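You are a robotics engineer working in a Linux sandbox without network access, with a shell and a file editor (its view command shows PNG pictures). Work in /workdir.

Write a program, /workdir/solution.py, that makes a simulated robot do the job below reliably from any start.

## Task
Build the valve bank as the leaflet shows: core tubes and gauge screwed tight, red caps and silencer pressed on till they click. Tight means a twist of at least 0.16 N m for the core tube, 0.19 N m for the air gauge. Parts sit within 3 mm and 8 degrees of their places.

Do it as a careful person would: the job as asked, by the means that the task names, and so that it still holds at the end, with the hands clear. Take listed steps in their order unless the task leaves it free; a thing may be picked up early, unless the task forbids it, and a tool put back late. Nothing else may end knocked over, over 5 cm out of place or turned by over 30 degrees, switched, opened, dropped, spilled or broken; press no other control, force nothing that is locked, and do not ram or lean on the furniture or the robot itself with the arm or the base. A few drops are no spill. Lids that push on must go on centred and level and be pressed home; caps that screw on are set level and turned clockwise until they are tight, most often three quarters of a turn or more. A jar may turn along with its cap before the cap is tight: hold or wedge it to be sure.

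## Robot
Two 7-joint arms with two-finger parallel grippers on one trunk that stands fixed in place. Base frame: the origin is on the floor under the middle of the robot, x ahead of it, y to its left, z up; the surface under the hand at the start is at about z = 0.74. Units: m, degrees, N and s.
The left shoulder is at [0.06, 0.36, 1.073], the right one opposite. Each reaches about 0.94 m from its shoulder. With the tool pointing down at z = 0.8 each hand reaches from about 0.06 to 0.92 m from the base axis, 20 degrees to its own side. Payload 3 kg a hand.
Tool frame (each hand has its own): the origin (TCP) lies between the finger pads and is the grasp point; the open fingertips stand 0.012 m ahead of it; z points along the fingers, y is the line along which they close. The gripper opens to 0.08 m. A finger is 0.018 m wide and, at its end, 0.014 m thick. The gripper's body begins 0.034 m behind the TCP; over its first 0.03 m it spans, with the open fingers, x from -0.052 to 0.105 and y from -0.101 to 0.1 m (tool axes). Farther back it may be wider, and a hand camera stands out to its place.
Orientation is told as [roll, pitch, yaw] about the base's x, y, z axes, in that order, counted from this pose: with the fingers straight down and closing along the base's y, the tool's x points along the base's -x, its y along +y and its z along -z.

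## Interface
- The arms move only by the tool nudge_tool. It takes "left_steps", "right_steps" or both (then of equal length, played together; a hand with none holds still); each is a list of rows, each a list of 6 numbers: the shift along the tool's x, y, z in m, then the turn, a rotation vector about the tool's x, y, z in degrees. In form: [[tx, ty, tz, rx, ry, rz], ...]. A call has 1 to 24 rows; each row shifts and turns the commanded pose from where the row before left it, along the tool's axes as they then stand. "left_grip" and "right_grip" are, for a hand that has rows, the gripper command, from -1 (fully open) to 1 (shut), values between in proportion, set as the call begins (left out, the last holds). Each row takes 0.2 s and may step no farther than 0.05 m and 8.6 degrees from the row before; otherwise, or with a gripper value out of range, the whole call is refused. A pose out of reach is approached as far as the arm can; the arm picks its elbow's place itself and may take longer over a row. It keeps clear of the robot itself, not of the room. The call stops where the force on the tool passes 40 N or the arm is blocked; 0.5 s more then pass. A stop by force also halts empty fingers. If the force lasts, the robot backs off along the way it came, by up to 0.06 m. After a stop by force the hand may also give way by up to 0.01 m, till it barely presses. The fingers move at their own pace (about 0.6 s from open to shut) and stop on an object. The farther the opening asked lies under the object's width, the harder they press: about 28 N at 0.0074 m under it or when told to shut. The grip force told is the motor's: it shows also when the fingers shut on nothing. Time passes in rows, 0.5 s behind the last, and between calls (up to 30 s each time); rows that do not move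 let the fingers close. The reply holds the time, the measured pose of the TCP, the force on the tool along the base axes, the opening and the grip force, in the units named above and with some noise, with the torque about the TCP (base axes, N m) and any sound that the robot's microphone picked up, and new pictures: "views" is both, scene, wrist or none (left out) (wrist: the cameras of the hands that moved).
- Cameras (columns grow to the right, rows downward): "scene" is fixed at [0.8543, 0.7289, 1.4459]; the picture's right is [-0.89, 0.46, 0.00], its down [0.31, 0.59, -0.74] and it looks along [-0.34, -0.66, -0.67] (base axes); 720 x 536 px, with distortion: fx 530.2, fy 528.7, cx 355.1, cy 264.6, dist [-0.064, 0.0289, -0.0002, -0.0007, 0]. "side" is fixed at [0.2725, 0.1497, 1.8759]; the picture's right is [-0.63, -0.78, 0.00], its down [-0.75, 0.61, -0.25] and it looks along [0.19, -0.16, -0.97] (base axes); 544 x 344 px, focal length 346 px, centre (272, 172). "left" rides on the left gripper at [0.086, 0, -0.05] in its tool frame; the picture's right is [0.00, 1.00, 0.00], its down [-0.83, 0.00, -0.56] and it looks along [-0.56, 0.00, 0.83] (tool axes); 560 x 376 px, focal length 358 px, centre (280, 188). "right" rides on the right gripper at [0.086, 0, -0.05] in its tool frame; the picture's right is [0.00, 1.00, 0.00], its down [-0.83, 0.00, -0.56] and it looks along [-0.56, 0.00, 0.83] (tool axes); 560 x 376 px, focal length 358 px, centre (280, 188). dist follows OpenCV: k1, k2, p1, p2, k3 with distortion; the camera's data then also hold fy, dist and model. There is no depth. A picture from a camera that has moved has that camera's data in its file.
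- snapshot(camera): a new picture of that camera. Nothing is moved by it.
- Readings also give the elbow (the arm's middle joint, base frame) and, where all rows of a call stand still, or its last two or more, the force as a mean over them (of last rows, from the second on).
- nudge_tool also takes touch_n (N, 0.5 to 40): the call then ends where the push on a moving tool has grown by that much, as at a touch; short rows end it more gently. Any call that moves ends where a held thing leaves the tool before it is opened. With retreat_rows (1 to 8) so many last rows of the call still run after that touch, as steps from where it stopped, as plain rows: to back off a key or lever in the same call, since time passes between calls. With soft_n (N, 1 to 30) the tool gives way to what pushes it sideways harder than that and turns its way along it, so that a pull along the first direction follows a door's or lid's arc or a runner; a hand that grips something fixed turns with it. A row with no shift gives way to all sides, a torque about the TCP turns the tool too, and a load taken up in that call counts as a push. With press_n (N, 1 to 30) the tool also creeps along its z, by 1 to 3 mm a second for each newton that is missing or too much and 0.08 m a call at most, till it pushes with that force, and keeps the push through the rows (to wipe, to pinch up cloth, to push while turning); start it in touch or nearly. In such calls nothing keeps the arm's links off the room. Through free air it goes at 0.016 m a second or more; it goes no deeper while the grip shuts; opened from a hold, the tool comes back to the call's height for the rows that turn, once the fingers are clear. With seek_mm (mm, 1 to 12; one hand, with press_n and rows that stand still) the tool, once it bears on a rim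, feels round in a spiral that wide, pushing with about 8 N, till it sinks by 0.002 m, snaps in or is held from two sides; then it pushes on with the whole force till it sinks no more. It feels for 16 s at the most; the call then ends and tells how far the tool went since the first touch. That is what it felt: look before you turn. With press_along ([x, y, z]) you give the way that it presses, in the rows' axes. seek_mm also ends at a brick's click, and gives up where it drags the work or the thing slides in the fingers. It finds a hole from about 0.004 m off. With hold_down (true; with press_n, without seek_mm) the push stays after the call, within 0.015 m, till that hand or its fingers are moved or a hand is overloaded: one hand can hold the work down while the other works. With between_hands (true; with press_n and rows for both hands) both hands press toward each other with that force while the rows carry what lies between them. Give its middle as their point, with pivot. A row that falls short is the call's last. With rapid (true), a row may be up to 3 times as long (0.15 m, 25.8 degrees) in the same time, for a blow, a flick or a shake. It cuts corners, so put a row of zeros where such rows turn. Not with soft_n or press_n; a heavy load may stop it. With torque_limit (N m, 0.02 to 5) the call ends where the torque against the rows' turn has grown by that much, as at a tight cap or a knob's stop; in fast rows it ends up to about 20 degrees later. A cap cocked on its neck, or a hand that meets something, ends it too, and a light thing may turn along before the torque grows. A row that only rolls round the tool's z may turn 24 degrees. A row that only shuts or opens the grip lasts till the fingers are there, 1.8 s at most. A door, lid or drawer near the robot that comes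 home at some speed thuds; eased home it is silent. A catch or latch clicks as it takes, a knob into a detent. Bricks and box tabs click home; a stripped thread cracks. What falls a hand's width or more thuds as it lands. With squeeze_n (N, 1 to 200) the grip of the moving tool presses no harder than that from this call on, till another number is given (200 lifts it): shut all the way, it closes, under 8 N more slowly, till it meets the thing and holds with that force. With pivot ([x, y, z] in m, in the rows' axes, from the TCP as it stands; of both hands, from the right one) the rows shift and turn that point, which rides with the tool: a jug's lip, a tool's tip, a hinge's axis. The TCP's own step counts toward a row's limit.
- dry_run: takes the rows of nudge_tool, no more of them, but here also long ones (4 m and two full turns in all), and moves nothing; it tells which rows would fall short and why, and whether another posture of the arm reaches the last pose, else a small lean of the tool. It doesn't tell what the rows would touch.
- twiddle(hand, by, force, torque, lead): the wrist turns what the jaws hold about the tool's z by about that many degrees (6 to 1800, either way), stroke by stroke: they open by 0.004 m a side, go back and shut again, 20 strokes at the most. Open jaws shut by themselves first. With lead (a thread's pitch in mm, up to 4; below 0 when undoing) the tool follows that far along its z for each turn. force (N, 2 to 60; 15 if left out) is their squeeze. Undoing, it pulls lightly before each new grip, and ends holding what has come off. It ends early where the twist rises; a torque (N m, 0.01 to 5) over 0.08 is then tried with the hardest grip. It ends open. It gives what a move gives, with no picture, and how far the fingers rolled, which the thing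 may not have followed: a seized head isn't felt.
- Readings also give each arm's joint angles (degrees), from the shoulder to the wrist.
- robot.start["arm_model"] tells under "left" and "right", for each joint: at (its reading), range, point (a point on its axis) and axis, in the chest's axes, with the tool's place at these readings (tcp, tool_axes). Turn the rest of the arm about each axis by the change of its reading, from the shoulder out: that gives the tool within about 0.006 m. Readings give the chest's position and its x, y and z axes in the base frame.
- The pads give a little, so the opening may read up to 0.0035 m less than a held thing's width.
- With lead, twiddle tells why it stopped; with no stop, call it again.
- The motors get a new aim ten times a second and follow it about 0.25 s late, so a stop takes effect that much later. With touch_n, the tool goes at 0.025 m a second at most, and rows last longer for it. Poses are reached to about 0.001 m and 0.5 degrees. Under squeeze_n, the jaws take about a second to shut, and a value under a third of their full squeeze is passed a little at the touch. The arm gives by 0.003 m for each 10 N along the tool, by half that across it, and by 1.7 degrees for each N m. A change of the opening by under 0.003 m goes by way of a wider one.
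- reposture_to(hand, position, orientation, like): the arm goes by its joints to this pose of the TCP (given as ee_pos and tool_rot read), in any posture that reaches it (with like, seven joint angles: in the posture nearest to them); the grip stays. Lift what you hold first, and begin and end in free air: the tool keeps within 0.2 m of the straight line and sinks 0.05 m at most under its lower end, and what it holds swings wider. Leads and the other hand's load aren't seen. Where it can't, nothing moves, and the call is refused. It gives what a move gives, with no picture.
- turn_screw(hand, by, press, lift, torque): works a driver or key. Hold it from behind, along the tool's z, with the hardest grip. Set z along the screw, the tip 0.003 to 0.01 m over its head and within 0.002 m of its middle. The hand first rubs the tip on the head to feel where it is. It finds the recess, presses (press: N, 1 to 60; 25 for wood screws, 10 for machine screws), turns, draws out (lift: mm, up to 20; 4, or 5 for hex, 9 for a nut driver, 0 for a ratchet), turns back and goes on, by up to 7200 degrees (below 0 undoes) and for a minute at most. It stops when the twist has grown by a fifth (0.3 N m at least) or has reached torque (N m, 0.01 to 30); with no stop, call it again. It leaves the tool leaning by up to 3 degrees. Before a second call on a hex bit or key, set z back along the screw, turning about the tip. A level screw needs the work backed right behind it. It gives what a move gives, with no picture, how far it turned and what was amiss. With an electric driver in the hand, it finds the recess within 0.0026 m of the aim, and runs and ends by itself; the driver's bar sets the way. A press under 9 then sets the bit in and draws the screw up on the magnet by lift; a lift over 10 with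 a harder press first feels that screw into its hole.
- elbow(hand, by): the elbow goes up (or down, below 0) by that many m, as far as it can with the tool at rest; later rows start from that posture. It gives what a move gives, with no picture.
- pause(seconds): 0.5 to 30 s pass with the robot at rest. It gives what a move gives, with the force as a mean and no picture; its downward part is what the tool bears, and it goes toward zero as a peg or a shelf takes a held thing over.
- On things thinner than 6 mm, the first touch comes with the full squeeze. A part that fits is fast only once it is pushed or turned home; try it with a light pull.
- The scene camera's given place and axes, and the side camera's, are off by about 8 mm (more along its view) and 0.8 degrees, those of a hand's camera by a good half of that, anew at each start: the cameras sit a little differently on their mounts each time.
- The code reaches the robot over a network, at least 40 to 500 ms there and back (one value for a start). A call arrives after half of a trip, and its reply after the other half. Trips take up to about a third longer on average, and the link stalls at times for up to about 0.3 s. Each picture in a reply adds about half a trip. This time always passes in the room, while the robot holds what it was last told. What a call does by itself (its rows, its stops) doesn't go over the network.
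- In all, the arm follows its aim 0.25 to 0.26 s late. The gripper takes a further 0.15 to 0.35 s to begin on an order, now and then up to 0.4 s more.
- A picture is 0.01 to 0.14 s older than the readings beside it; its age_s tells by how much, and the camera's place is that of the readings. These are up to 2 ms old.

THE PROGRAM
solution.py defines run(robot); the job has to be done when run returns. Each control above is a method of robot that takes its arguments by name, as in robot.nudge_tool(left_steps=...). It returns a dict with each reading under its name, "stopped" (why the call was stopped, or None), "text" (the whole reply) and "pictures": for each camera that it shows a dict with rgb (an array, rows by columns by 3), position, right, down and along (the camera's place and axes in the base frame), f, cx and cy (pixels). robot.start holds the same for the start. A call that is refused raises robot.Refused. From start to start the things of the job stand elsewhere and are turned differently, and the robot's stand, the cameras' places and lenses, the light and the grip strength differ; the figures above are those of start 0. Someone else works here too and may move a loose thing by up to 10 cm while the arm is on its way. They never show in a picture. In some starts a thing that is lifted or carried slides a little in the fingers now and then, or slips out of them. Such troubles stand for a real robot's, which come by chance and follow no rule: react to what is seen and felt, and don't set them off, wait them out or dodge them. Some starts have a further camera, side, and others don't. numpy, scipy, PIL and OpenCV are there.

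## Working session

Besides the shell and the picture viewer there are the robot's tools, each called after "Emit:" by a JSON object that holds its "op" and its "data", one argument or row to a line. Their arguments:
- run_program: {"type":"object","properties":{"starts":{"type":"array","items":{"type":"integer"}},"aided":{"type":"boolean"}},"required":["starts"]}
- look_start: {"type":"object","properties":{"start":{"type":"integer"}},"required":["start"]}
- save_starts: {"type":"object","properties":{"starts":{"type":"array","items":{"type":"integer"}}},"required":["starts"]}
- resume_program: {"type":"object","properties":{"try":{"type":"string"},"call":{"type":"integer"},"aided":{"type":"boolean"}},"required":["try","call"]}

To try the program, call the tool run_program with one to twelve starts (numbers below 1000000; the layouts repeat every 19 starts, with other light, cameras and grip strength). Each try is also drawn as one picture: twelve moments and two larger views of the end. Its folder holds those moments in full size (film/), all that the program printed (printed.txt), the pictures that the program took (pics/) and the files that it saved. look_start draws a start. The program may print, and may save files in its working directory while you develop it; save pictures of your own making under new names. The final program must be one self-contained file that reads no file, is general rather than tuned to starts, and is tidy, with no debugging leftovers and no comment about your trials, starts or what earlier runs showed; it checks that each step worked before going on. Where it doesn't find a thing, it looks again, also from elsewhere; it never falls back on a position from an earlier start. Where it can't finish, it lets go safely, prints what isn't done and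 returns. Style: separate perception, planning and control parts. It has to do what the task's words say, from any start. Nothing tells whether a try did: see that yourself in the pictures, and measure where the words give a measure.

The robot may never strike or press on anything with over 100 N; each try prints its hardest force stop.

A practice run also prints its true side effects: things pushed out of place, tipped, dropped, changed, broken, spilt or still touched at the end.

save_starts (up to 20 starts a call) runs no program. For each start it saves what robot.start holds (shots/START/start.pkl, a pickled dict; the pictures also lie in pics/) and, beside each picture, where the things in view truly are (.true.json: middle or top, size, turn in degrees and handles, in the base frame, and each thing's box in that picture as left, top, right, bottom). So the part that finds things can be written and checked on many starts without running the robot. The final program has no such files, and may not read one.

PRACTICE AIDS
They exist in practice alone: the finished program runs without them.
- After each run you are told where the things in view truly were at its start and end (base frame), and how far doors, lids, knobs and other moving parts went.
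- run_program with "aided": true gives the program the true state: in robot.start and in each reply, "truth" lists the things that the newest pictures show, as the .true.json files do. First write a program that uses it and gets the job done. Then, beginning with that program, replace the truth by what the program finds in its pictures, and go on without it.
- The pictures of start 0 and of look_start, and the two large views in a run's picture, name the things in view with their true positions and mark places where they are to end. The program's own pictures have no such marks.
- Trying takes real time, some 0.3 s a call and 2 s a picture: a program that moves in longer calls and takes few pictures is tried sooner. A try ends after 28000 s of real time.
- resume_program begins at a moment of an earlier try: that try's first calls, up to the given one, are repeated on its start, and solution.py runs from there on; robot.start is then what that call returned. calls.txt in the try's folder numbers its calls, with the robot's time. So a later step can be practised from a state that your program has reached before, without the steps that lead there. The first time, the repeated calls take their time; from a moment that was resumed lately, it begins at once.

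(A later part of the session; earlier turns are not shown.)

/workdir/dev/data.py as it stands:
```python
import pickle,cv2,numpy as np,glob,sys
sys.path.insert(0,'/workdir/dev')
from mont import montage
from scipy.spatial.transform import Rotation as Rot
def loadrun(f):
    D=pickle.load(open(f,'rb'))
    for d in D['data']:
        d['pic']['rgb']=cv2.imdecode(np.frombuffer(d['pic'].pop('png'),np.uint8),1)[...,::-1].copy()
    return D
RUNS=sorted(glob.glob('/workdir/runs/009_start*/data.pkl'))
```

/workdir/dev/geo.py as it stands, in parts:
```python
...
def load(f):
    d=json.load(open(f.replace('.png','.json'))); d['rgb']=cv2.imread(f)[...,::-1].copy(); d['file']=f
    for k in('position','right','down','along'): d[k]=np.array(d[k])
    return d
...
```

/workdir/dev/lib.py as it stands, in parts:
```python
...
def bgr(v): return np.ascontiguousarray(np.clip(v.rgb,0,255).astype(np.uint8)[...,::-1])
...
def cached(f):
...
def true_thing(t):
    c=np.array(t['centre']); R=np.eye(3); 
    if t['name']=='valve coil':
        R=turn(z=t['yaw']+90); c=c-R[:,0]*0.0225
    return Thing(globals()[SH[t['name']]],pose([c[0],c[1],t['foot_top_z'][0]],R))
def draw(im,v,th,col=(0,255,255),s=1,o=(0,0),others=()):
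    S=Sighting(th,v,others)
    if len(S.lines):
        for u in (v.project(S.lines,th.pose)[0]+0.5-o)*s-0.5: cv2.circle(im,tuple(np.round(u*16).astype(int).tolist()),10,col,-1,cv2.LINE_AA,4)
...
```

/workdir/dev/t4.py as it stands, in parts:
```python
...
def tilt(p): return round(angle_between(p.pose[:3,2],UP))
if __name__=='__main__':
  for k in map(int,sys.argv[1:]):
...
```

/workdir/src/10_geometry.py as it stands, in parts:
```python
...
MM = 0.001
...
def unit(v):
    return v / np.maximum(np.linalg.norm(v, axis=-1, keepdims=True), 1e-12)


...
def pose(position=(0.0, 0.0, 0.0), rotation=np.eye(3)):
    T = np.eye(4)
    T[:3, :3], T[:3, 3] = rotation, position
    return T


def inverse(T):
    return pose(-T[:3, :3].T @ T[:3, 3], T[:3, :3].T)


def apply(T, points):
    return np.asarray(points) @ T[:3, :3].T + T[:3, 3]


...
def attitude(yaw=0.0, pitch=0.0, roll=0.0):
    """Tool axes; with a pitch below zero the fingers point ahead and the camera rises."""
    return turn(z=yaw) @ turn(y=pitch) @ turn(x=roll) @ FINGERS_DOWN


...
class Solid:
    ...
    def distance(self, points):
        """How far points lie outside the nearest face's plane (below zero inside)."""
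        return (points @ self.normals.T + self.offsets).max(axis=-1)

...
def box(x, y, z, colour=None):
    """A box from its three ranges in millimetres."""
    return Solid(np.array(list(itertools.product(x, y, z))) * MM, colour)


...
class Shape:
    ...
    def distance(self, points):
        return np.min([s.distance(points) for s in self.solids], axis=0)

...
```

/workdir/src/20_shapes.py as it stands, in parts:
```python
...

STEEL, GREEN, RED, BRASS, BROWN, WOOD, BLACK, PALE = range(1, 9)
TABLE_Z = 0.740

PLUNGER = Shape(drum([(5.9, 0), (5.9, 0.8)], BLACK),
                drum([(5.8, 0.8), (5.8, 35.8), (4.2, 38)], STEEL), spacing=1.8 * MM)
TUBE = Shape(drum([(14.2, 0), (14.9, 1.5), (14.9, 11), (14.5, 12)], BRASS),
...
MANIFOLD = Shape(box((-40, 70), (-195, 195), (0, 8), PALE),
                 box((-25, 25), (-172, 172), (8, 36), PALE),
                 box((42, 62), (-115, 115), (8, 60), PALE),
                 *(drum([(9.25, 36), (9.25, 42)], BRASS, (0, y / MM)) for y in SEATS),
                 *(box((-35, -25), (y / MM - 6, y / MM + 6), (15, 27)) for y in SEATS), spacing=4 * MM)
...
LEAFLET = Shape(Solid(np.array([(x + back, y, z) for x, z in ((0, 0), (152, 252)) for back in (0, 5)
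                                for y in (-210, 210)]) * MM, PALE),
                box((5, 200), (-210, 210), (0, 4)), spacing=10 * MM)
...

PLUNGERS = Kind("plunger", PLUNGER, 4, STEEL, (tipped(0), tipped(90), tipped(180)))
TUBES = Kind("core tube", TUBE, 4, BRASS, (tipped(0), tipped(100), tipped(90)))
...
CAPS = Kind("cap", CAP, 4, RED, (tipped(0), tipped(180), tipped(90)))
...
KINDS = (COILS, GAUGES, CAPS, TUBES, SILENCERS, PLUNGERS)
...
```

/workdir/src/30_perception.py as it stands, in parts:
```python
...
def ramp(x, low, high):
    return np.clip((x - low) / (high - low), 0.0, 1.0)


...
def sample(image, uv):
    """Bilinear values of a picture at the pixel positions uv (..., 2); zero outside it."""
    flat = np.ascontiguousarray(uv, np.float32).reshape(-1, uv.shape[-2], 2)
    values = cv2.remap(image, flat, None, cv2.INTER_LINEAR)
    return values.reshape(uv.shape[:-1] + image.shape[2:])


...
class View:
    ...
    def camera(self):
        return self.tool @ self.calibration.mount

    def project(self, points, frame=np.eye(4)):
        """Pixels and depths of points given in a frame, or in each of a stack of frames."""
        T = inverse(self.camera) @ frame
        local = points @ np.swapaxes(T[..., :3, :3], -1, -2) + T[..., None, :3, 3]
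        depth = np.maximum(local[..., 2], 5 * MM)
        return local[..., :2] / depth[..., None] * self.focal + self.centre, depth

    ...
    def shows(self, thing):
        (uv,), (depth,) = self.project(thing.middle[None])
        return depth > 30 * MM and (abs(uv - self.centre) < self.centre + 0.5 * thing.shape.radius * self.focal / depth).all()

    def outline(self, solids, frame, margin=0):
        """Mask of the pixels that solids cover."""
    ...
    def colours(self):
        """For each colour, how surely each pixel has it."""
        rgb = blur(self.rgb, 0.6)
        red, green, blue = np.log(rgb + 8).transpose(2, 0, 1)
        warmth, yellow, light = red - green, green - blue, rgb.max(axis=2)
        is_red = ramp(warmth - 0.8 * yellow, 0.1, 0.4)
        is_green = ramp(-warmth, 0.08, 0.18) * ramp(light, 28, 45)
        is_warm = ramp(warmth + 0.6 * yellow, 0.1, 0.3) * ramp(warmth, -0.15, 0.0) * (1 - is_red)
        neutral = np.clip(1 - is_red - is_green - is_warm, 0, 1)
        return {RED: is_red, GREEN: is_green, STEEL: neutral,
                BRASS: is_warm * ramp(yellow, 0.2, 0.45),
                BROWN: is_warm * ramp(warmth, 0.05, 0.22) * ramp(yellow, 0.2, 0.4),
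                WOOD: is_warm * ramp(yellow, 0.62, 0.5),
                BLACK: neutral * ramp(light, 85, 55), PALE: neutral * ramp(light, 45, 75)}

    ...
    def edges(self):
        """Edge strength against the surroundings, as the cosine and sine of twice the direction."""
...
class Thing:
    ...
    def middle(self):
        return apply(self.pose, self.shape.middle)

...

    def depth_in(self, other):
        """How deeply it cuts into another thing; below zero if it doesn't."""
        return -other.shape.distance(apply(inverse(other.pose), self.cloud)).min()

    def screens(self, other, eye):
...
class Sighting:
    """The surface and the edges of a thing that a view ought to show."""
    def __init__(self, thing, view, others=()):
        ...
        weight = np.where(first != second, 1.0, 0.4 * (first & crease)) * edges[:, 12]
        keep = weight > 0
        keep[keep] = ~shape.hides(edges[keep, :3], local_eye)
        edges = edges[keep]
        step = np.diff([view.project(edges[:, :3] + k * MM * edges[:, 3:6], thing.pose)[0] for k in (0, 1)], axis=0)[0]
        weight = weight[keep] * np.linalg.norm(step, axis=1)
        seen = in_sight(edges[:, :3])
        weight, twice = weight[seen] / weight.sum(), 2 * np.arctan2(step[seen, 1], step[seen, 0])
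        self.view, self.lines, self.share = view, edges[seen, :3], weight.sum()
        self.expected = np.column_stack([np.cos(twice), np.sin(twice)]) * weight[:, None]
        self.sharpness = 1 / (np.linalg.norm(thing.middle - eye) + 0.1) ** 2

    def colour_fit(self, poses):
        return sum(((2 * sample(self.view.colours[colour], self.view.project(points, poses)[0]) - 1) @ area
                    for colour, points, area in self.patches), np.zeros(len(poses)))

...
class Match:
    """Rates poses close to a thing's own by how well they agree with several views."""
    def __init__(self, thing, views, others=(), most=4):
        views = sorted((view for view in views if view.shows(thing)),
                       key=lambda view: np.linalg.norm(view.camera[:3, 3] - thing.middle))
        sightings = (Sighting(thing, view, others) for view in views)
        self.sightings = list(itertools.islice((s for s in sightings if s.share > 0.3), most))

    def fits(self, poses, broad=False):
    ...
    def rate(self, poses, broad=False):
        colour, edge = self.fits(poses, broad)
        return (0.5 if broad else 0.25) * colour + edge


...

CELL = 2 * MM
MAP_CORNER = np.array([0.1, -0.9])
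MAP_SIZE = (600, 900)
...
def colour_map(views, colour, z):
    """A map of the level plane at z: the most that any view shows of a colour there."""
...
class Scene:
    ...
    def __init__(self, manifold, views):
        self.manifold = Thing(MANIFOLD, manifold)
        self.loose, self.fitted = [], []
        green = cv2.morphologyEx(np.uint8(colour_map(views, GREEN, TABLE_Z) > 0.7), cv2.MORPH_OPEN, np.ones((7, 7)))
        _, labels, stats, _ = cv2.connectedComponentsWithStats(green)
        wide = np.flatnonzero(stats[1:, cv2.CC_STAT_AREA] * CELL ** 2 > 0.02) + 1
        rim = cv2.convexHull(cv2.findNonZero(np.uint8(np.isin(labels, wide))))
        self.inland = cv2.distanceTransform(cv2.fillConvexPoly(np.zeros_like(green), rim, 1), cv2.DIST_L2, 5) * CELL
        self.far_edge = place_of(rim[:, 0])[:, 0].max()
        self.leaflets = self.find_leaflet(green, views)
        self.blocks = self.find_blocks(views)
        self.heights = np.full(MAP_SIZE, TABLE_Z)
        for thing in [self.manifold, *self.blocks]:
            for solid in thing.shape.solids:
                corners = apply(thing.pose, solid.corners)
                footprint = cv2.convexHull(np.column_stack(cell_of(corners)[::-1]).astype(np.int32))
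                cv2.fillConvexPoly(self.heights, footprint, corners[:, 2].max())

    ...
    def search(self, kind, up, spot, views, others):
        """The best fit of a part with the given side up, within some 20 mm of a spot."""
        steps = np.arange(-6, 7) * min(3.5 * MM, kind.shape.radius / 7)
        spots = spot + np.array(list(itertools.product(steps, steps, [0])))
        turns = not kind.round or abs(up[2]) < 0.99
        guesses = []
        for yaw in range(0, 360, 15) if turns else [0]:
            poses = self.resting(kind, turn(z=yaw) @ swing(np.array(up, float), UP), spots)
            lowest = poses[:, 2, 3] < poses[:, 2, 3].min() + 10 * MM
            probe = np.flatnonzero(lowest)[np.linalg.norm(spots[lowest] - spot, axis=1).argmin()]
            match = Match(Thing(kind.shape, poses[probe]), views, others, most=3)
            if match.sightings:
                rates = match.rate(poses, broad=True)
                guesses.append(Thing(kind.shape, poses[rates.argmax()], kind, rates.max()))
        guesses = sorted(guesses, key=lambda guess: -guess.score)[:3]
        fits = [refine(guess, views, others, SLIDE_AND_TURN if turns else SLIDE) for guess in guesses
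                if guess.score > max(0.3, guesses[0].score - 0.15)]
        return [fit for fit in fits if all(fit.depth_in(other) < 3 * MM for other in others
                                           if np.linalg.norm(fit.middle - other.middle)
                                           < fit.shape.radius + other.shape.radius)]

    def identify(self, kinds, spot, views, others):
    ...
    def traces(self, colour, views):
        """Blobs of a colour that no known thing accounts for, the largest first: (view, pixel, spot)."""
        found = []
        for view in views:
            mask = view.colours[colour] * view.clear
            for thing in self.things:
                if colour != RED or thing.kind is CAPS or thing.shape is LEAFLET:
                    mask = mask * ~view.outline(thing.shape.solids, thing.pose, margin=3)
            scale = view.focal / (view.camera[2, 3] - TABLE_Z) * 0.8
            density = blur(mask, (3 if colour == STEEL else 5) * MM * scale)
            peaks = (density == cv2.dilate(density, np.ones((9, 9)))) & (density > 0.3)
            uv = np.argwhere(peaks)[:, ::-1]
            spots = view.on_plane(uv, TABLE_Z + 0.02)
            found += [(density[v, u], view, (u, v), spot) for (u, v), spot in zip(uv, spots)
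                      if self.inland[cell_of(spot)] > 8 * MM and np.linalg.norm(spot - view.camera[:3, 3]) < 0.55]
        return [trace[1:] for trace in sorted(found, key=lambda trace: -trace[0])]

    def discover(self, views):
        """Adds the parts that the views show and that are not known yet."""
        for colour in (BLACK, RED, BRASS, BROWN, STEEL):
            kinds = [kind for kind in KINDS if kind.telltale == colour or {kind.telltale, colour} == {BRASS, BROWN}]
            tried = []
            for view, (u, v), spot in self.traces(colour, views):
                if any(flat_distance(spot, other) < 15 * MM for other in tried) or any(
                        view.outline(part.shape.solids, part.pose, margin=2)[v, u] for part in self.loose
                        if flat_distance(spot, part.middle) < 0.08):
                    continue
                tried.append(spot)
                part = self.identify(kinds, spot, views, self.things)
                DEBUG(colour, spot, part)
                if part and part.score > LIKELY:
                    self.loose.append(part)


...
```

View /workdir/start0/pics/000_scene.png

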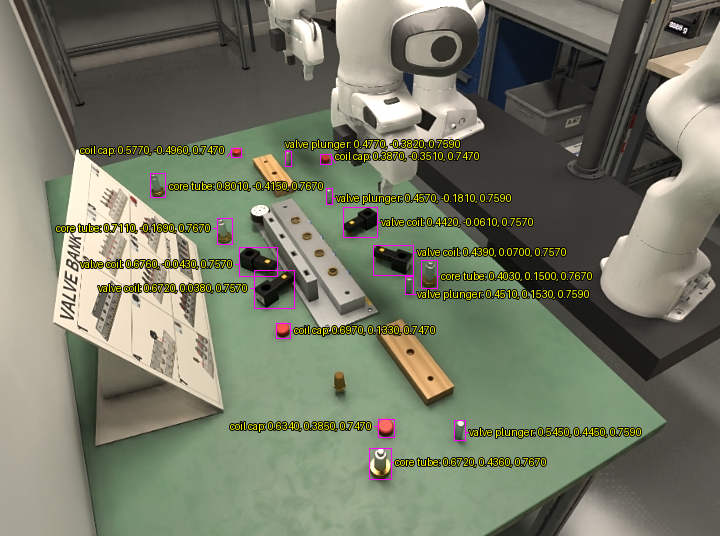

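```bash
cd /workdir; sed -i 's/"""Tool axes; with a pitch below zero the fingers point ahead and the camera rises."""/"""Tool axes; with a pitch above zero the fingers point to the camera'"'"'s side and it rises."""/' src/10_geometry.py
cat > dev/t5.py <<'E'
exec(open('/workdir/dev/lib.py').read())
ims=[]
for k in (0,1,2,3,5,6,7):
    D,V,cal,M=cached(RUNS[k])
    for t in D['known']:
        if t['name']!='valve plunger': continue
        loc=apply(inverse(M),t['centre'])
        hard=(abs(loc[0]-0.015)<0.075 and abs(loc[1])<0.42) or t['foot_top_z'][1]<0.77
        if not hard: continue
        th=true_thing(t); print(RUNS[k][-17:-9],t['centre'],t['foot_top_z'],loc.round(3),t.get('yaw'))
        vs=sorted([v for v in V if v.shows(th)],key=lambda v:np.linalg.norm(v.camera[:3,3]-th.middle))
        vs=[vs[0],vs[1],vs[len(vs)//2]]+[v for v in vs if v.tag=='survey'][:2]
        while len(vs)<5: vs.append(vs[-1])
        row=[]
        for v in vs:
            c=v.project(np.array([t['centre']]))[0][0]; o=np.clip(np.round(c-50).astype(int),0,[460,276])
            row.append(cv2.resize(bgr(v)[o[1]:o[1]+100,o[0]:o[0]+100],None,fx=1.5,fy=1.5,interpolation=cv2.INTER_CUBIC))
        ims.append(np.hstack(row))
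if len(ims)%2: ims.append(ims[0]*0)
cv2.imwrite('view/a.png',np.vstack([np.hstack(ims[i:i+2]) for i in range(0,len(ims),2)]))
E
python dev/t5.py
```

```text
_start21 [0.597, -0.199, 0.767] [0.748, 0.786] [ 0.029 -0.179  0.027] 158.0
_start24 [0.533, 0.106, 0.767] [0.748, 0.786] [-0.035  0.126  0.027] -155.0
_start27 [0.607, -0.04, 0.767] [0.748, 0.786] [ 0.039 -0.12   0.027] -46.0
_start32 [0.718, 0.403, 0.746] [0.739, 0.753] [0.1   0.323 0.006] -177.0
_start32 [0.665, -0.274, 0.759] [0.74, 0.778] [ 0.047 -0.354  0.019] 28.0
_start34 [0.536, -0.173, 0.767] [0.748, 0.786] [-0.032 -0.103  0.027] 67.0
```

View /workdir/view/a.png

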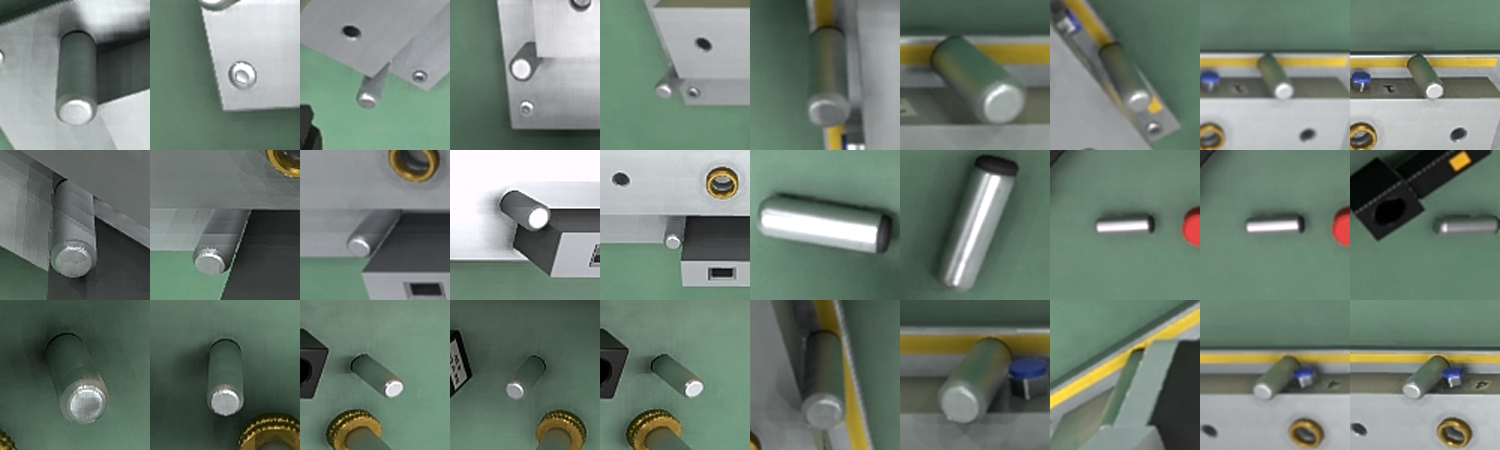

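```bash
cd /workdir; cat > dev/t6.py <<'E'
exec(open('/workdir/dev/lib.py').read())
ims=[]
for k in (0,3,7,8):
    D,V,cal,M=cached(RUNS[k]); S=[v for v in V if v.tag=='survey']
    cells = np.dstack([*np.indices(MAP_SIZE) * CELL + MAP_CORNER[:, None, None], np.full(MAP_SIZE, TABLE_Z)])
    g=[];n=[]
    for v in S:
        uv,d=v.project(cells); c=sample(v.clear,uv)*(d>0.02); g.append(sample(v.colours[GREEN],uv)*c); n.append(c)
    g=np.array(g); n=np.array(n)
    im=np.dstack([g.max(0),g.sum(0)/np.maximum(n.sum(0),0.5),np.minimum(n.sum(0),4)/4])
    ims.append((im[::-1,::-1]*255).astype(np.uint8))
cv2.imwrite('view/a.png',cv2.resize(np.vstack([np.hstack(ims[:2]),np.hstack(ims[2:])]),None,fx=0.7,fy=0.7,interpolation=cv2.INTER_AREA))
import json
for s in range(19):
    st=pickle.load(open(f'shots/{s}/start.pkl','rb'))
    T=[t for f in glob.glob(f'shots/{s}/pics/*.true.json') for t in (lambda j: j if isinstance(j,list) else j.get('things',j))(json.load(open(f)))]
    print(s,st['chest position'],st['left_ee_pos'],st['right_ee_pos'],sorted({t['foot_top_z'][0] for t in T if 'foot_top_z' in t}))
E
python dev/t6.py
```

```text
0 [-0.0, -0.0001, 1.073] [0.5188, 0.1245, 1.0134] [0.4514, -0.3175, 1.0149] [0.74]
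1 [-0.0002, -0.0, 1.0731] [0.5291, 0.023, 1.0347] [0.4446, -0.3385, 1.0785] [0.74]
2 [0.0001, -0.0001, 1.0731] [0.5148, 0.1303, 1.0999] [0.5976, -0.3575, 1.0897] [0.74, 0.748]
3 [-0.0001, -0.0001, 1.0726] [0.6107, 0.2936, 1.0138] [0.5804, -0.2168, 1.0497] [0.74]
4 [0.0001, 0.0001, 1.073] [0.5876, 0.3483, 1.0578] [0.5318, -0.1751, 1.0588] [0.74]
5 [-0.0, 0.0, 1.0729] [0.6669, 0.2073, 1.0849] [0.515, -0.2453, 1.0799] [0.74, 0.748]
6 [-0.0001, 0.0, 1.073] [0.558, 0.0168, 1.0993] [0.5076, -0.4751, 1.0961] [0.74]
7 [0.0001, -0.0001, 1.0729] [0.5163, 0.1151, 1.0871] [0.575, -0.3248, 1.0191] [0.74]
8 [-0.0, -0.0001, 1.0732] [0.5745, 0.1976, 1.0337] [0.5877, -0.2768, 1.1099] [0.74, 0.748]
9 [-0.0001, -0.0001, 1.0731] [0.6342, 0.2412, 1.0001] [0.518, -0.3369, 1.0631] [0.74]
10 [0.0, -0.0, 1.0728] [0.6509, 0.1841, 1.0824] [0.6175, -0.2385, 1.0982] [0.74]
11 [0.0002, -0.0, 1.0731] [0.5351, 0.1933, 1.0738] [0.5025, -0.2588, 1.1063] [0.74]
12 [0.0001, -0.0, 1.073] [0.5583, 0.2796, 1.1063] [0.602, -0.2586, 1.0837] [0.74]
13 [0.0001, 0.0, 1.073] [0.6049, 0.2507, 1.0381] [0.5255, -0.1543, 1.0373] [0.739, 0.74]
14 [-0.0002, -0.0, 1.0729] [0.5476, 0.2159, 1.0486] [0.6406, -0.2251, 1.0117] [0.74]
15 [0.0001, 0.0001, 1.0731] [0.5187, 0.0999, 1.1032] [0.5233, -0.3553, 1.0748] [0.74, 0.748]
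16 [-0.0001, 0.0, 1.0731] [0.5678, 0.173, 1.0707] [0.5555, -0.282, 1.0343] [0.74]
17 [0.0, 0.0, 1.073] [0.6034, 0.3032, 1.0365] [0.581, -0.1987, 1.0992] [0.74]
18 [0.0002, -0.0001, 1.0729] [0.5619, 0.0288, 1.067] [0.4638, -0.4619, 1.0801] [0.74]
```

View /workdir/view/a.png

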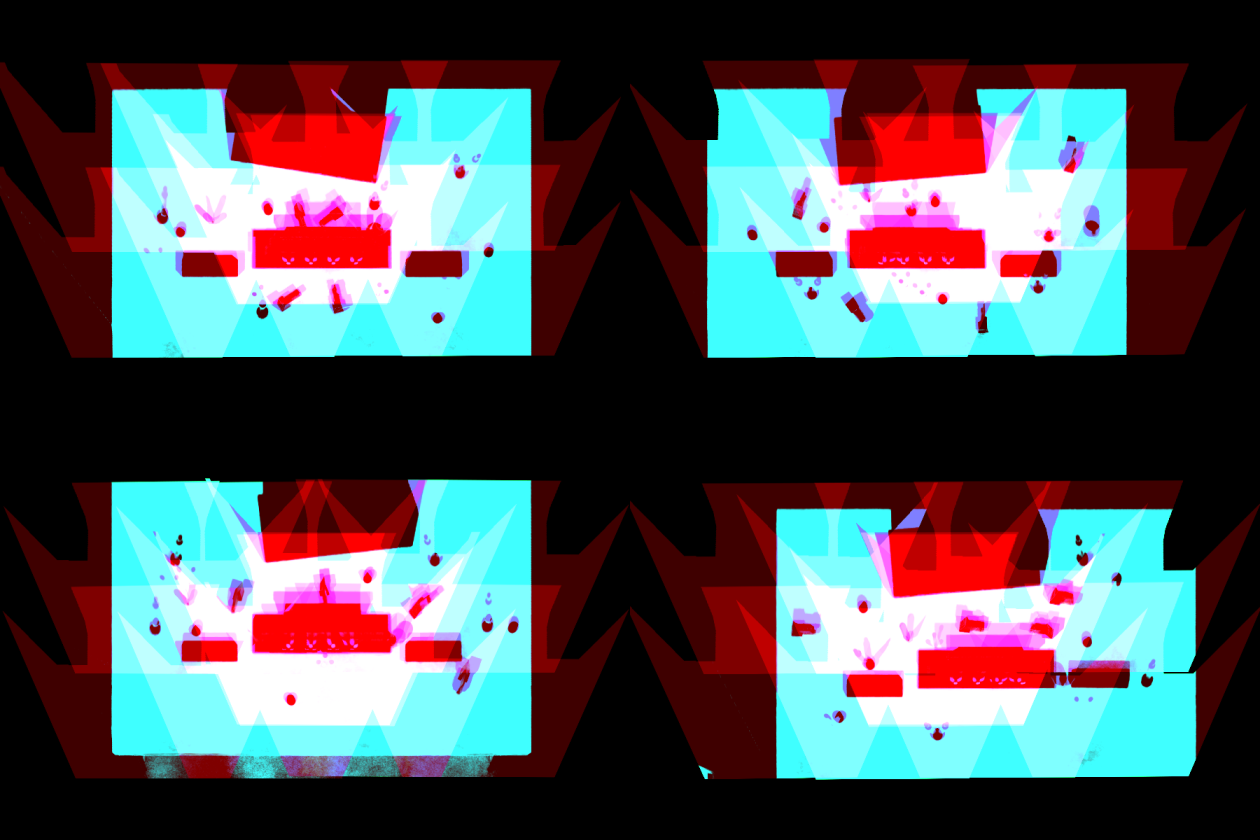

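```bash
cd /workdir; python - <<'E'
import re
p='src/30_perception.py'; s=open(p).read()
s=s.replace('''        is_green = ramp(-warmth, 0.08, 0.18) * ramp(light, 28, 45)
''','''        is_green = ramp(-warmth, 0.08, 0.18) * ramp(light, 28, 45)
''')
s=s.replace('''        green = cv2.morphologyEx(np.uint8(colour_map(views, GREEN, TABLE_Z) > 0.7), cv2.MORPH_OPEN, np.ones((7, 7)))
        _, labels, stats, _ = cv2.connectedComponentsWithStats(green)
''','''        greenness = colour_map(views, GREEN, TABLE_Z)
        green = cv2.morphologyEx(np.uint8(greenness > 0.7), cv2.MORPH_OPEN, np.ones((7, 7)))
        cloth = cv2.morphologyEx(np.uint8(greenness > 0.97), cv2.MORPH_OPEN, np.ones((15, 15)))
        _, labels, stats, _ = cv2.connectedComponentsWithStats(cloth)
''')
s=s.replace('''        self.sightings = list(itertools.islice((s for s in sightings if s.share > 0.3), most))
''','''        least = min(0.3, 0.02 / thing.shape.radius)
        self.sightings = list(itertools.islice((s for s in sightings if s.share > least), most))
''')
s=s.replace('''        self.view, self.lines, self.share = view, edges[seen, :3], weight.sum()
''','''        self.view, self.lines, self.share = view, edges[seen, :3], weight.sum()
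        self.pixels = view.project(self.lines, thing.pose)[0]
        self.strokes = step[seen] * edges[seen, 12:] / MM
''')
s=s.replace('''    def colour_fit(self, poses):''','''    def discount(self, other):
        """Takes no more credit for edges that are those of another sighting in the same view."""
        apart, along = self.pixels[:, None] - other.pixels, unit(other.strokes)
        lengthwise = (apart * along).sum(axis=2)
        across = np.linalg.norm(apart - lengthwise[..., None] * along, axis=2)
        same = ((abs(lengthwise) < np.linalg.norm(other.strokes, axis=1)) & (across < 2)
                & (abs(unit(self.strokes) @ along.T) > 0.95))
        self.expected[same.any(axis=1)] = 0

    def colour_fit(self, poses):''')
s=s.replace('''CELL = 2 * MM
''','''def own_score(thing, views, others):
    """A thing's rate without the edges that its neighbours account for."""
    match = Match(thing, views, others)
    for sighting, other in itertools.product(match.sightings, others):
        if thing.clearance(other) < 0.06:
            sighting.discount(Sighting(other, sighting.view))
    return match.rate(thing.pose[None])[0] if match.sightings else -1.0


CELL = 2 * MM
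''')
s=s.replace('''    def depth_in(self, other):
        """How deeply it cuts into another thing; below zero if it doesn't."""
        return -other.shape.distance(apply(inverse(other.pose), self.cloud)).min()
''','''    def clearance(self, other):
        """How far it keeps from another thing, at least; below zero if it cuts into it."""
        apart = np.linalg.norm(self.middle - other.middle) - self.shape.radius - other.shape.radius
        return apart if apart > 0.01 else other.shape.distance(apply(inverse(other.pose), self.cloud)).min()
''')
s=s.replace('''        return [fit for fit in fits if all(fit.depth_in(other) < 3 * MM for other in others
                                           if np.linalg.norm(fit.middle - other.middle)
                                           < fit.shape.radius + other.shape.radius)]
''','''        return [replace(fit, score=own_score(fit, views, others)) for fit in fits
                if fit.score > 0.3 and all(fit.clearance(other) > -3 * MM for other in others)]
''')
s=s.replace('''                if colour != RED or thing.kind is CAPS or thing.shape is LEAFLET:
                    mask = mask * ~view.outline(thing.shape.solids, thing.pose, margin=3)
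''','''                alike = [solid for solid in thing.shape.solids if colour in SHADES[solid.colour]]
                mask = mask * ~view.outline(alike, thing.pose, margin=3)
''')
s=s.replace("(3 if colour == STEEL else 5)","(3 if colour == PALE else 5)").replace("(BLACK, RED, BRASS, BROWN, STEEL)","(BLACK, RED, BRASS, BROWN, PALE)")
open(p,'w').write(s)
p='src/20_shapes.py'; s=open(p).read()
s=s.replace('''STEEL, GREEN, RED, BRASS, BROWN, WOOD, BLACK, PALE = range(1, 9)
''','''STEEL, GREEN, RED, BRASS, BROWN, WOOD, BLACK, PALE = range(1, 9)
DULL = (BRASS, BROWN, BLACK, PALE)
SHADES = {STEEL: DULL, BRASS: DULL, BROWN: DULL, RED: (RED, *DULL), None: (RED, *DULL),
          WOOD: (BRASS, BROWN, BLACK), BLACK: (BLACK, PALE, BRASS, BROWN), PALE: (BLACK, PALE)}
''')
s=s.replace('"plunger", PLUNGER, 4, STEEL','"plunger", PLUNGER, 4, PALE')
s=s.replace('''for y in (-210, 210)]) * MM, PALE),''','''for y in (-210, 210)]) * MM, None),''')
s=s.replace('''                 box((-25, 25), (-172, 172), (8, 36), PALE),
''','''                 box((-38, -32), (-180, 180), (8, 8.1), BRASS),
                 box((-25, 25), (-172, 172), (8, 36), PALE),
''')
open(p,'w').write(s)
E
cat > dev/t7.py <<'E'
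exec(open('/workdir/dev/lib.py').read())
D,V,cal,M=cached(RUNS[1]); ims=[]
for v in [v for v in V if v.tag=='cal'][:4]:
    im=cv2.resize(bgr(v),None,fx=1.4,fy=1.4); draw(im,v,Thing(MANIFOLD,M),(255,0,255),1.4); ims.append(im)
cv2.imwrite('view/a.png',np.vstack([np.hstack(ims[:2]),np.hstack(ims[2:])]))
E
python dev/t7.py; (python dev/t4.py 0 1 2 3 4 > /tmp/a.txt & python dev/t4.py 5 6 7 8 > /tmp/b.txt; wait); cat /tmp/a.txt /tmp/b.txt | grep -v fails
```

```text
009_start19 5.3 29.1 far 1.044 [([0.241, 0.053], -9, 0.82), ([-0.035, 0.32], 0, 1.03), ([-0.035, -0.32], 0, 1.06)]
   {'coil': ['0.84/0.4', '0.89/0.2', '0.81/1.0', '0.89/0.4'], 'gauge': ['?0.94@[ 0.626 -0.169  0.767] t0'], 'cap': ['0.93/1.1', '1.01/0.8', '0.98/0.6', '0.98/0.9'], 'silencer': ['?0.62@[0.663 0.29  0.762] t0'], 'core tube': ['0.75/0.6', '0.80/0.6', '0.80/0.5', '0.83/0.1'], 'plunger': ['0.89/0.8', '1.01/0.6', '0.82/0.4', '0.70/0.4']}
   missed []
009_start21 2.8 17.6 far 1.044 [([0.224, 0.044], -10, 0.83), ([-0.035, 0.32], 0, 1.02), ([-0.035, -0.32], 0, 1.04)]
   {'coil': ['0.83/0.1', '0.76/0.8', '0.89/0.4', '0.79/0.1'], 'gauge': ['?0.96@[ 0.68  -0.501  0.759] t0'], 'cap': ['0.98/0.2', '0.96/0.8', '0.92/0.5', '0.94/0.7'], 'core tube': ['0.76/0.2', '0.81/0.3', '0.74/0.7', '0.72/0.7'], 'silencer': ['?0.69@[0.679 0.151 0.762] t0'], 'plunger': ['0.74/0.5', '0.87/0.6', '0.90/0.5', '0.78/1.2']}
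   missed []
009_start24 2.3 21.6 far 1.042 [([0.229, -0.066], -10, 0.76), ([-0.035, 0.32], 0, 0.98), ([-0.035, -0.32], 0, 1.07)]
   {'coil': ['0.64/0.6', '0.82/0.4', '0.87/0.3', '0.73/0.1'], 'gauge': ['?0.98@[ 0.732 -0.418  0.759] t0'], 'cap': ['0.99/0.8', '0.90/0.8', '0.93/0.1', '0.96/0.7'], 'core tube': ['0.81/0.4', '0.76/0.7', '0.68/0.7', '0.73/0.5'], 'silencer': ['?0.69@[0.727 0.186 0.762] t0'], 'plunger': ['0.58/0.7', '0.90/0.8', '0.82/0.6', '0.82/0.3', '?0.64@[0.849 0.115 0.746] t90']}
   missed []
009_start27 2.6 19.7 far 1.042 [([0.22, 0.011], 5, 0.75), ([-0.035, 0.32], -1, 1.06), ([-0.035, -0.32], 0, 1.08)]
   {'coil': ['0.83/0.5', '0.86/0.1', '0.84/0.5', '0.84/0.5'], 'gauge': ['?0.96@[ 0.634 -0.426  0.759] t0'], 'cap': ['1.05/0.6', '1.00/0.6', '0.95/0.5', '0.99/0.4'], 'core tube': ['0.84/0.8', '0.88/0.3', '0.79/0.2', '0.74/0.2'], 'silencer': ['?0.65@[0.725 0.217 0.762] t0'], 'plunger': ['0.91/0.2', '0.97/0.3', '0.94/0.4']}
   missed [('valve plunger', [0.607, -0.04, 0.767])]
009_start29 2.7 34.5 far 1.122 [([0.239, 0.104], 0, 0.82), ([-0.035, 0.32], 0, 1.09), ([-0.16, -0.225], 1, 1.06)]
   {'coil': ['0.83/0.4', '0.88/0.8', '0.71/0.7', '0.80/1.0'], 'gauge': ['?0.92@[ 0.453 -0.11   0.76 ] t90'], 'cap': ['0.96/0.5', '1.01/0.5', '0.99/0.6', '0.95/0.2'], 'core tube': ['0.76/0.3', '0.78/0.2', '0.75/0.1', '0.81/0.3'], 'silencer': ['?0.69@[0.687 0.492 0.762] t0'], 'plunger': ['0.87/0.3', '0.96/0.2', '0.77/0.5', '0.82/0.4']}
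   missed []
009_start32 4.4 45.7 far 1.092 [([0.218, -0.068], 0, 0.9), ([-0.035, 0.321], 0, 1.07), ([-0.035, -0.32], 0, 1.09)]
   {'coil': ['0.78/0.2', '0.80/0.1', '0.84/0.5', '0.83/0.5'], 'gauge': ['?1.00@[ 0.74  -0.386  0.759] t0'], 'cap': ['0.99/0.2', '0.91/0.1', '0.91/0.8', '0.99/0.3'], 'core tube': ['0.79/0.6', '0.84/0.4', '0.69/0.8', '0.75/0.6'], 'silencer': ['?0.65@[0.836 0.486 0.762] t0'], 'plunger': ['0.84/0.5', '0.58/1.5t90', '0.86/0.7', '0.78/1.1']}
   missed []
009_start34 2.4 25.1 far 1.042 [([0.232, 0.061], 8, 0.88), ([-0.035, 0.32], 0, 1.07), ([-0.034, -0.32], 0, 1.03)]
   {'coil': ['0.66/1.2', '0.77/0.9', '0.86/0.9', '0.80/0.1'], 'gauge': ['?0.88@[ 0.636 -0.43   0.759] t0'], 'cap': ['0.91/0.4', '0.91/0.6', '0.97/0.7', '0.91/0.0'], 'silencer': ['?0.63@[0.68  0.077 0.762] t0'], 'core tube': ['0.84/0.6', '0.81/0.9', '0.78/0.9', '0.77/0.6'], 'plunger': ['0.80/0.8', '0.66/0.9', '0.93/0.1', '0.86/0.8']}
   missed []
009_start36 2.2 75.2 far 1.126 [([0.249, -0.051], 6, 0.82), ([-0.035, 0.32], 0, 1.01), ([-0.035, -0.32], 0, 1.04)]
   {'coil': ['0.84/0.5', '0.76/0.9', '0.77/1.0', '0.77/0.2'], 'gauge': ['?0.96@[ 0.664 -0.227  0.759] t0'], 'cap': ['0.99/0.5', '0.90/0.2', '0.84/0.7', '0.96/0.3'], 'silencer': ['?0.59@[0.771 0.36  0.762] t0'], 'core tube': ['0.72/0.3', '0.77/0.3', '0.78/0.2', '0.61/0.6'], 'plunger': ['0.82/0.3', '0.75/0.8', '0.78/0.7']}
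   missed [('valve plunger', [0.566, -0.286, 0.759])]
009_start37 3.3 26.5 far 1.042 [([0.242, 0.055], 5, 0.79), ([-0.008, -0.323], -1, 1.06), ([-0.035, 0.32], 0, 1.1)]
   {'coil': ['0.84/0.6', '0.88/0.4', '0.77/0.9', '0.81/0.7'], 'gauge': ['?0.95@[ 0.543 -0.337  0.759] t0'], 'cap': ['0.99/0.2', '0.98/0.5', '0.78/0.5', '0.52/2.0t180'], 'core tube': ['0.78/0.6', '0.83/0.4', '0.66/0.6', '0.70/0.3'], 'silencer': ['?0.65@[0.668 0.104 0.762] t0'], 'plunger': ['0.82/0.2', '0.75/0.3', '0.90/0.5']}
   missed [('valve plunger', [0.812, -0.485, 0.759])]
```

View /workdir/view/a.png

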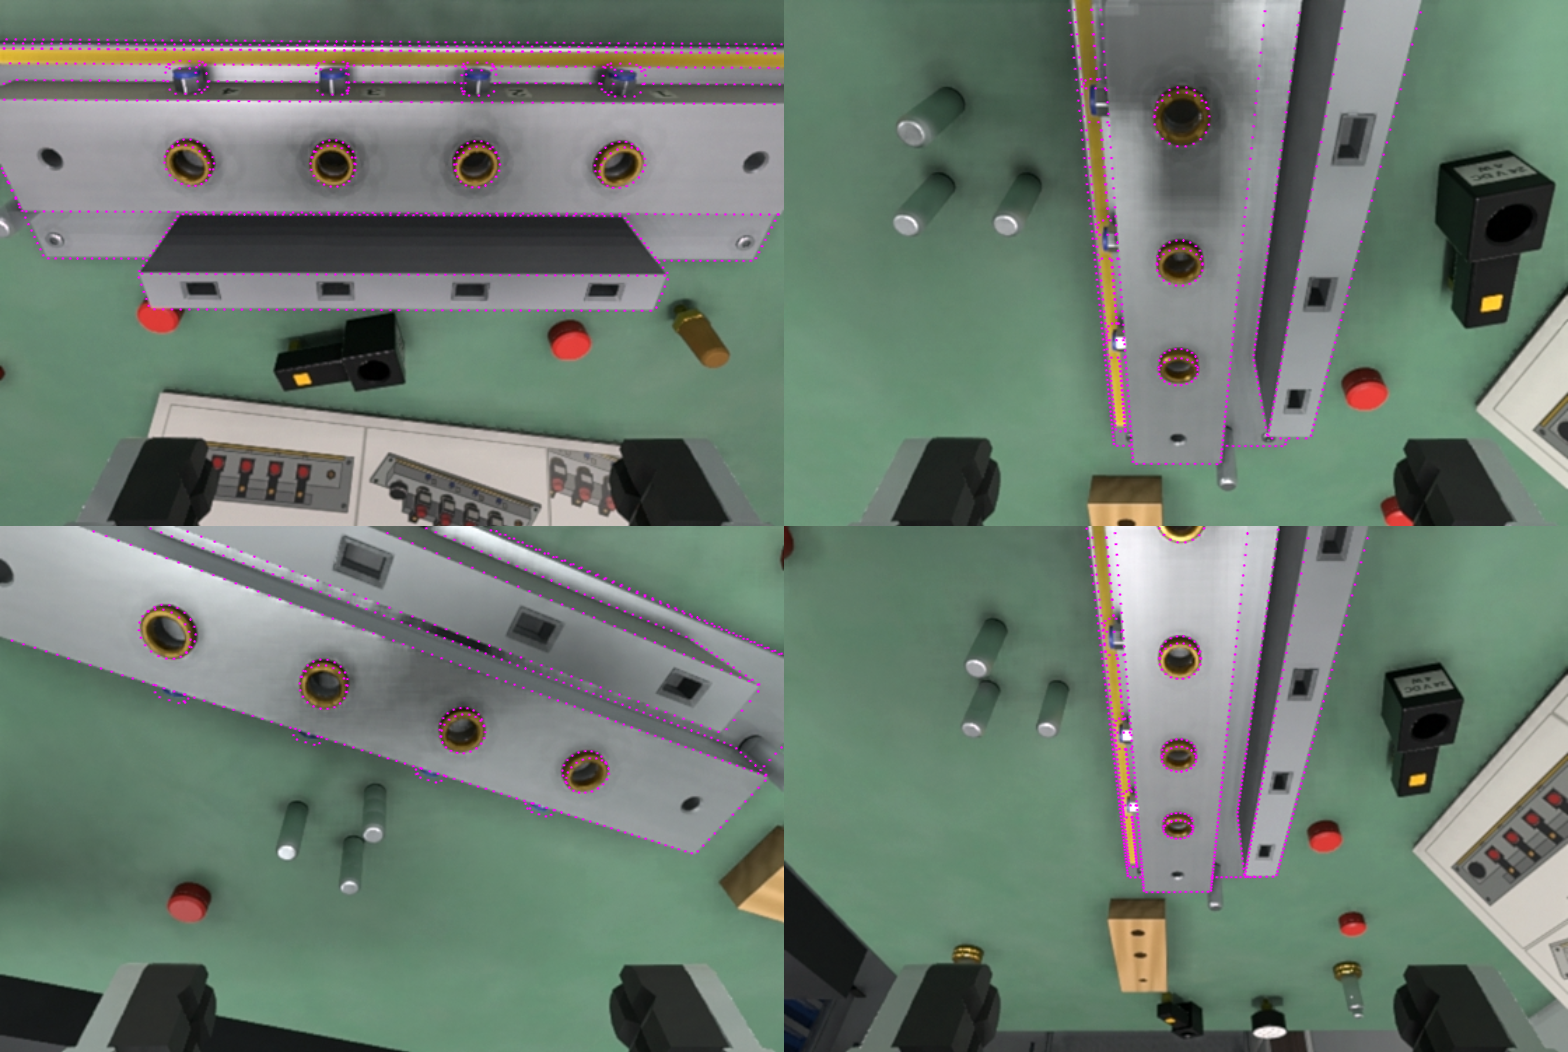

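```bash
cd /workdir; cat > dev/t5.py <<'E'
exec(open('/workdir/dev/lib.py').read())
KN={k.name:k for k in KINDS}
rows=[]
def strip(V,th,n=6,size=110,s=2.2,mark=False):
    vs=sorted([v for v in V if v.shows(th)],key=lambda v:np.linalg.norm(v.camera[:3,3]-th.middle))[:n]
    while len(vs)<n: vs.append(vs[-1])
    row=[]
    for v in vs:
        c=v.project(th.middle[None])[0][0]; o=np.clip(np.round(c-size/2).astype(int),0,[560-size,376-size])
        im=cv2.resize(bgr(v)[o[1]:o[1]+size,o[0]:o[0]+size],None,fx=s,fy=s,interpolation=cv2.INTER_CUBIC)
        if mark: draw(im,v,th,(255,0,255),s,o)
        cv2.putText(im,v.tag,(3,12),0,0.4,(0,255,255)); row.append(im)
    return np.hstack(row)
if __name__=='__main__':
  for k,c in((7,(0.566,-0.286,0.74)),(8,(0.812,-0.485,0.74))):
    D,V,cal,M=cached(RUNS[k]); rows.append(strip(V,Thing(PLUNGER,pose(c))))
  for k,n in((1,'silencer'),(6,'silencer'),(4,'gauge')):
    D,V,cal,M=cached(RUNS[k]); P=[p for a,p in pickle.load(open(RUNS[k].replace('data','found'),'rb')) if a==n][0]
    rows.append(strip(V,Thing(KN[n].shape,P),mark=True))
  cv2.imwrite('view/a.png',np.vstack(rows))
E
python dev/t5.py; cat dev/dims.py
```

```text
exec(open('/workdir/dev/lib.py').read())
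B={
'valve plunger':(lambda p:Shape(drum([(p[0],0),(p[0],p[1])],BLACK),drum([(p[2],p[1]),(p[2],p[3]),(p[4],38)],STEEL),spacing=1.8*MM),[5.6,1.5,5.8,36.6,4.2]),
'core tube':(lambda p:Shape(drum([(p[0],0),(p[1],1.5),(p[1],p[2]-1),(p[8],p[2])],BRASS),drum([(p[3],p[2]),(p[3],p[4]-1),(p[3]-1,p[4])],STEEL),drum([(p[5],p[4]),(p[5],p[6]-1.2),(p[7],p[6])],STEEL)),[13.5,15,11,8.6,45,5,54.5,4,14.5]),
'valve coil':(lambda p:Shape(box((-p[0],p[0]),(-p[0],p[0]),(0,p[1]),BLACK),box((p[0],p[2]),(-p[3],p[3]),(p[4],p[5]),BLACK),box((p[6]-p[7],p[6]+p[7]),(-p[7],p[7]),(p[5],p[5]+.2),BRASS),drum([(p[8],p[1]),(p[8],p[1]+.1)],BLACK),box((49,55),(-3,3),(0,p[4]),BRASS),spacing=3*MM),[14.8,34,60,9,13,30,44,4,9.5]),
'coil cap':(lambda p:Shape(drum([(p[0],0),(p[1],p[2]),(p[3],p[4])],RED)),[11.8,12,12,10,14])}
name=sys.argv[1]; build,p=B[name]; p=np.array(p,float)
inst=[]
for f in RUNS:
    D,V,cal,M=cached(f); man=Thing(MANIFOLD,M)
    for t in V[-1].truth:
        if t['name']!=name or t['tilt'] or t['foot_top_z'][0]>0.741: continue
        th=true_thing(t); vs=[v for v in V if v.shows(th) and np.linalg.norm(v.camera[:3,3]-th.middle)<0.21]
        if vs: inst.append([th.pose,vs[:3],man,th.pose.copy()])
print(len(inst),sum(len(i[1]) for i in inst))
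def total(p):
    sh=build(p); s=0
    for T,vs,man,_ in inst:
        m=Match(Thing(sh,T),vs,[])
        if m.sightings: s+=m.fits(T[None])[1][0]
    return s/len(inst)
best=total(p)
for rnd,st in enumerate((0.6,0.3,0.3,0.15)):
    for k in range(len(p)):
        for sg in(1,-1):
            n=0
            while n<4:
                q=p.copy(); q[k]+=sg*st; s=total(q)
                if s>best+1e-4: best,p=s,q; n+=1
                else: break
            if n: break
    print(name,round(best,3),p.round(2),flush=True)
sh=build(p); E=[]
for T,vs,man,T0 in inst:
    v=min(vs,key=lambda v:np.linalg.norm(v.camera[:3,3]-T[:3,3]))
    r=refine(Thing(sh,T0),[v],[man],XYA if name=='valve coil' else XY); E.append(v.tool[:3,:3].T@(r.pose[:3,3]-T0[:3,3])*1000)
print('bias',np.mean(E,0).round(2),np.std(E,0).round(2))
```

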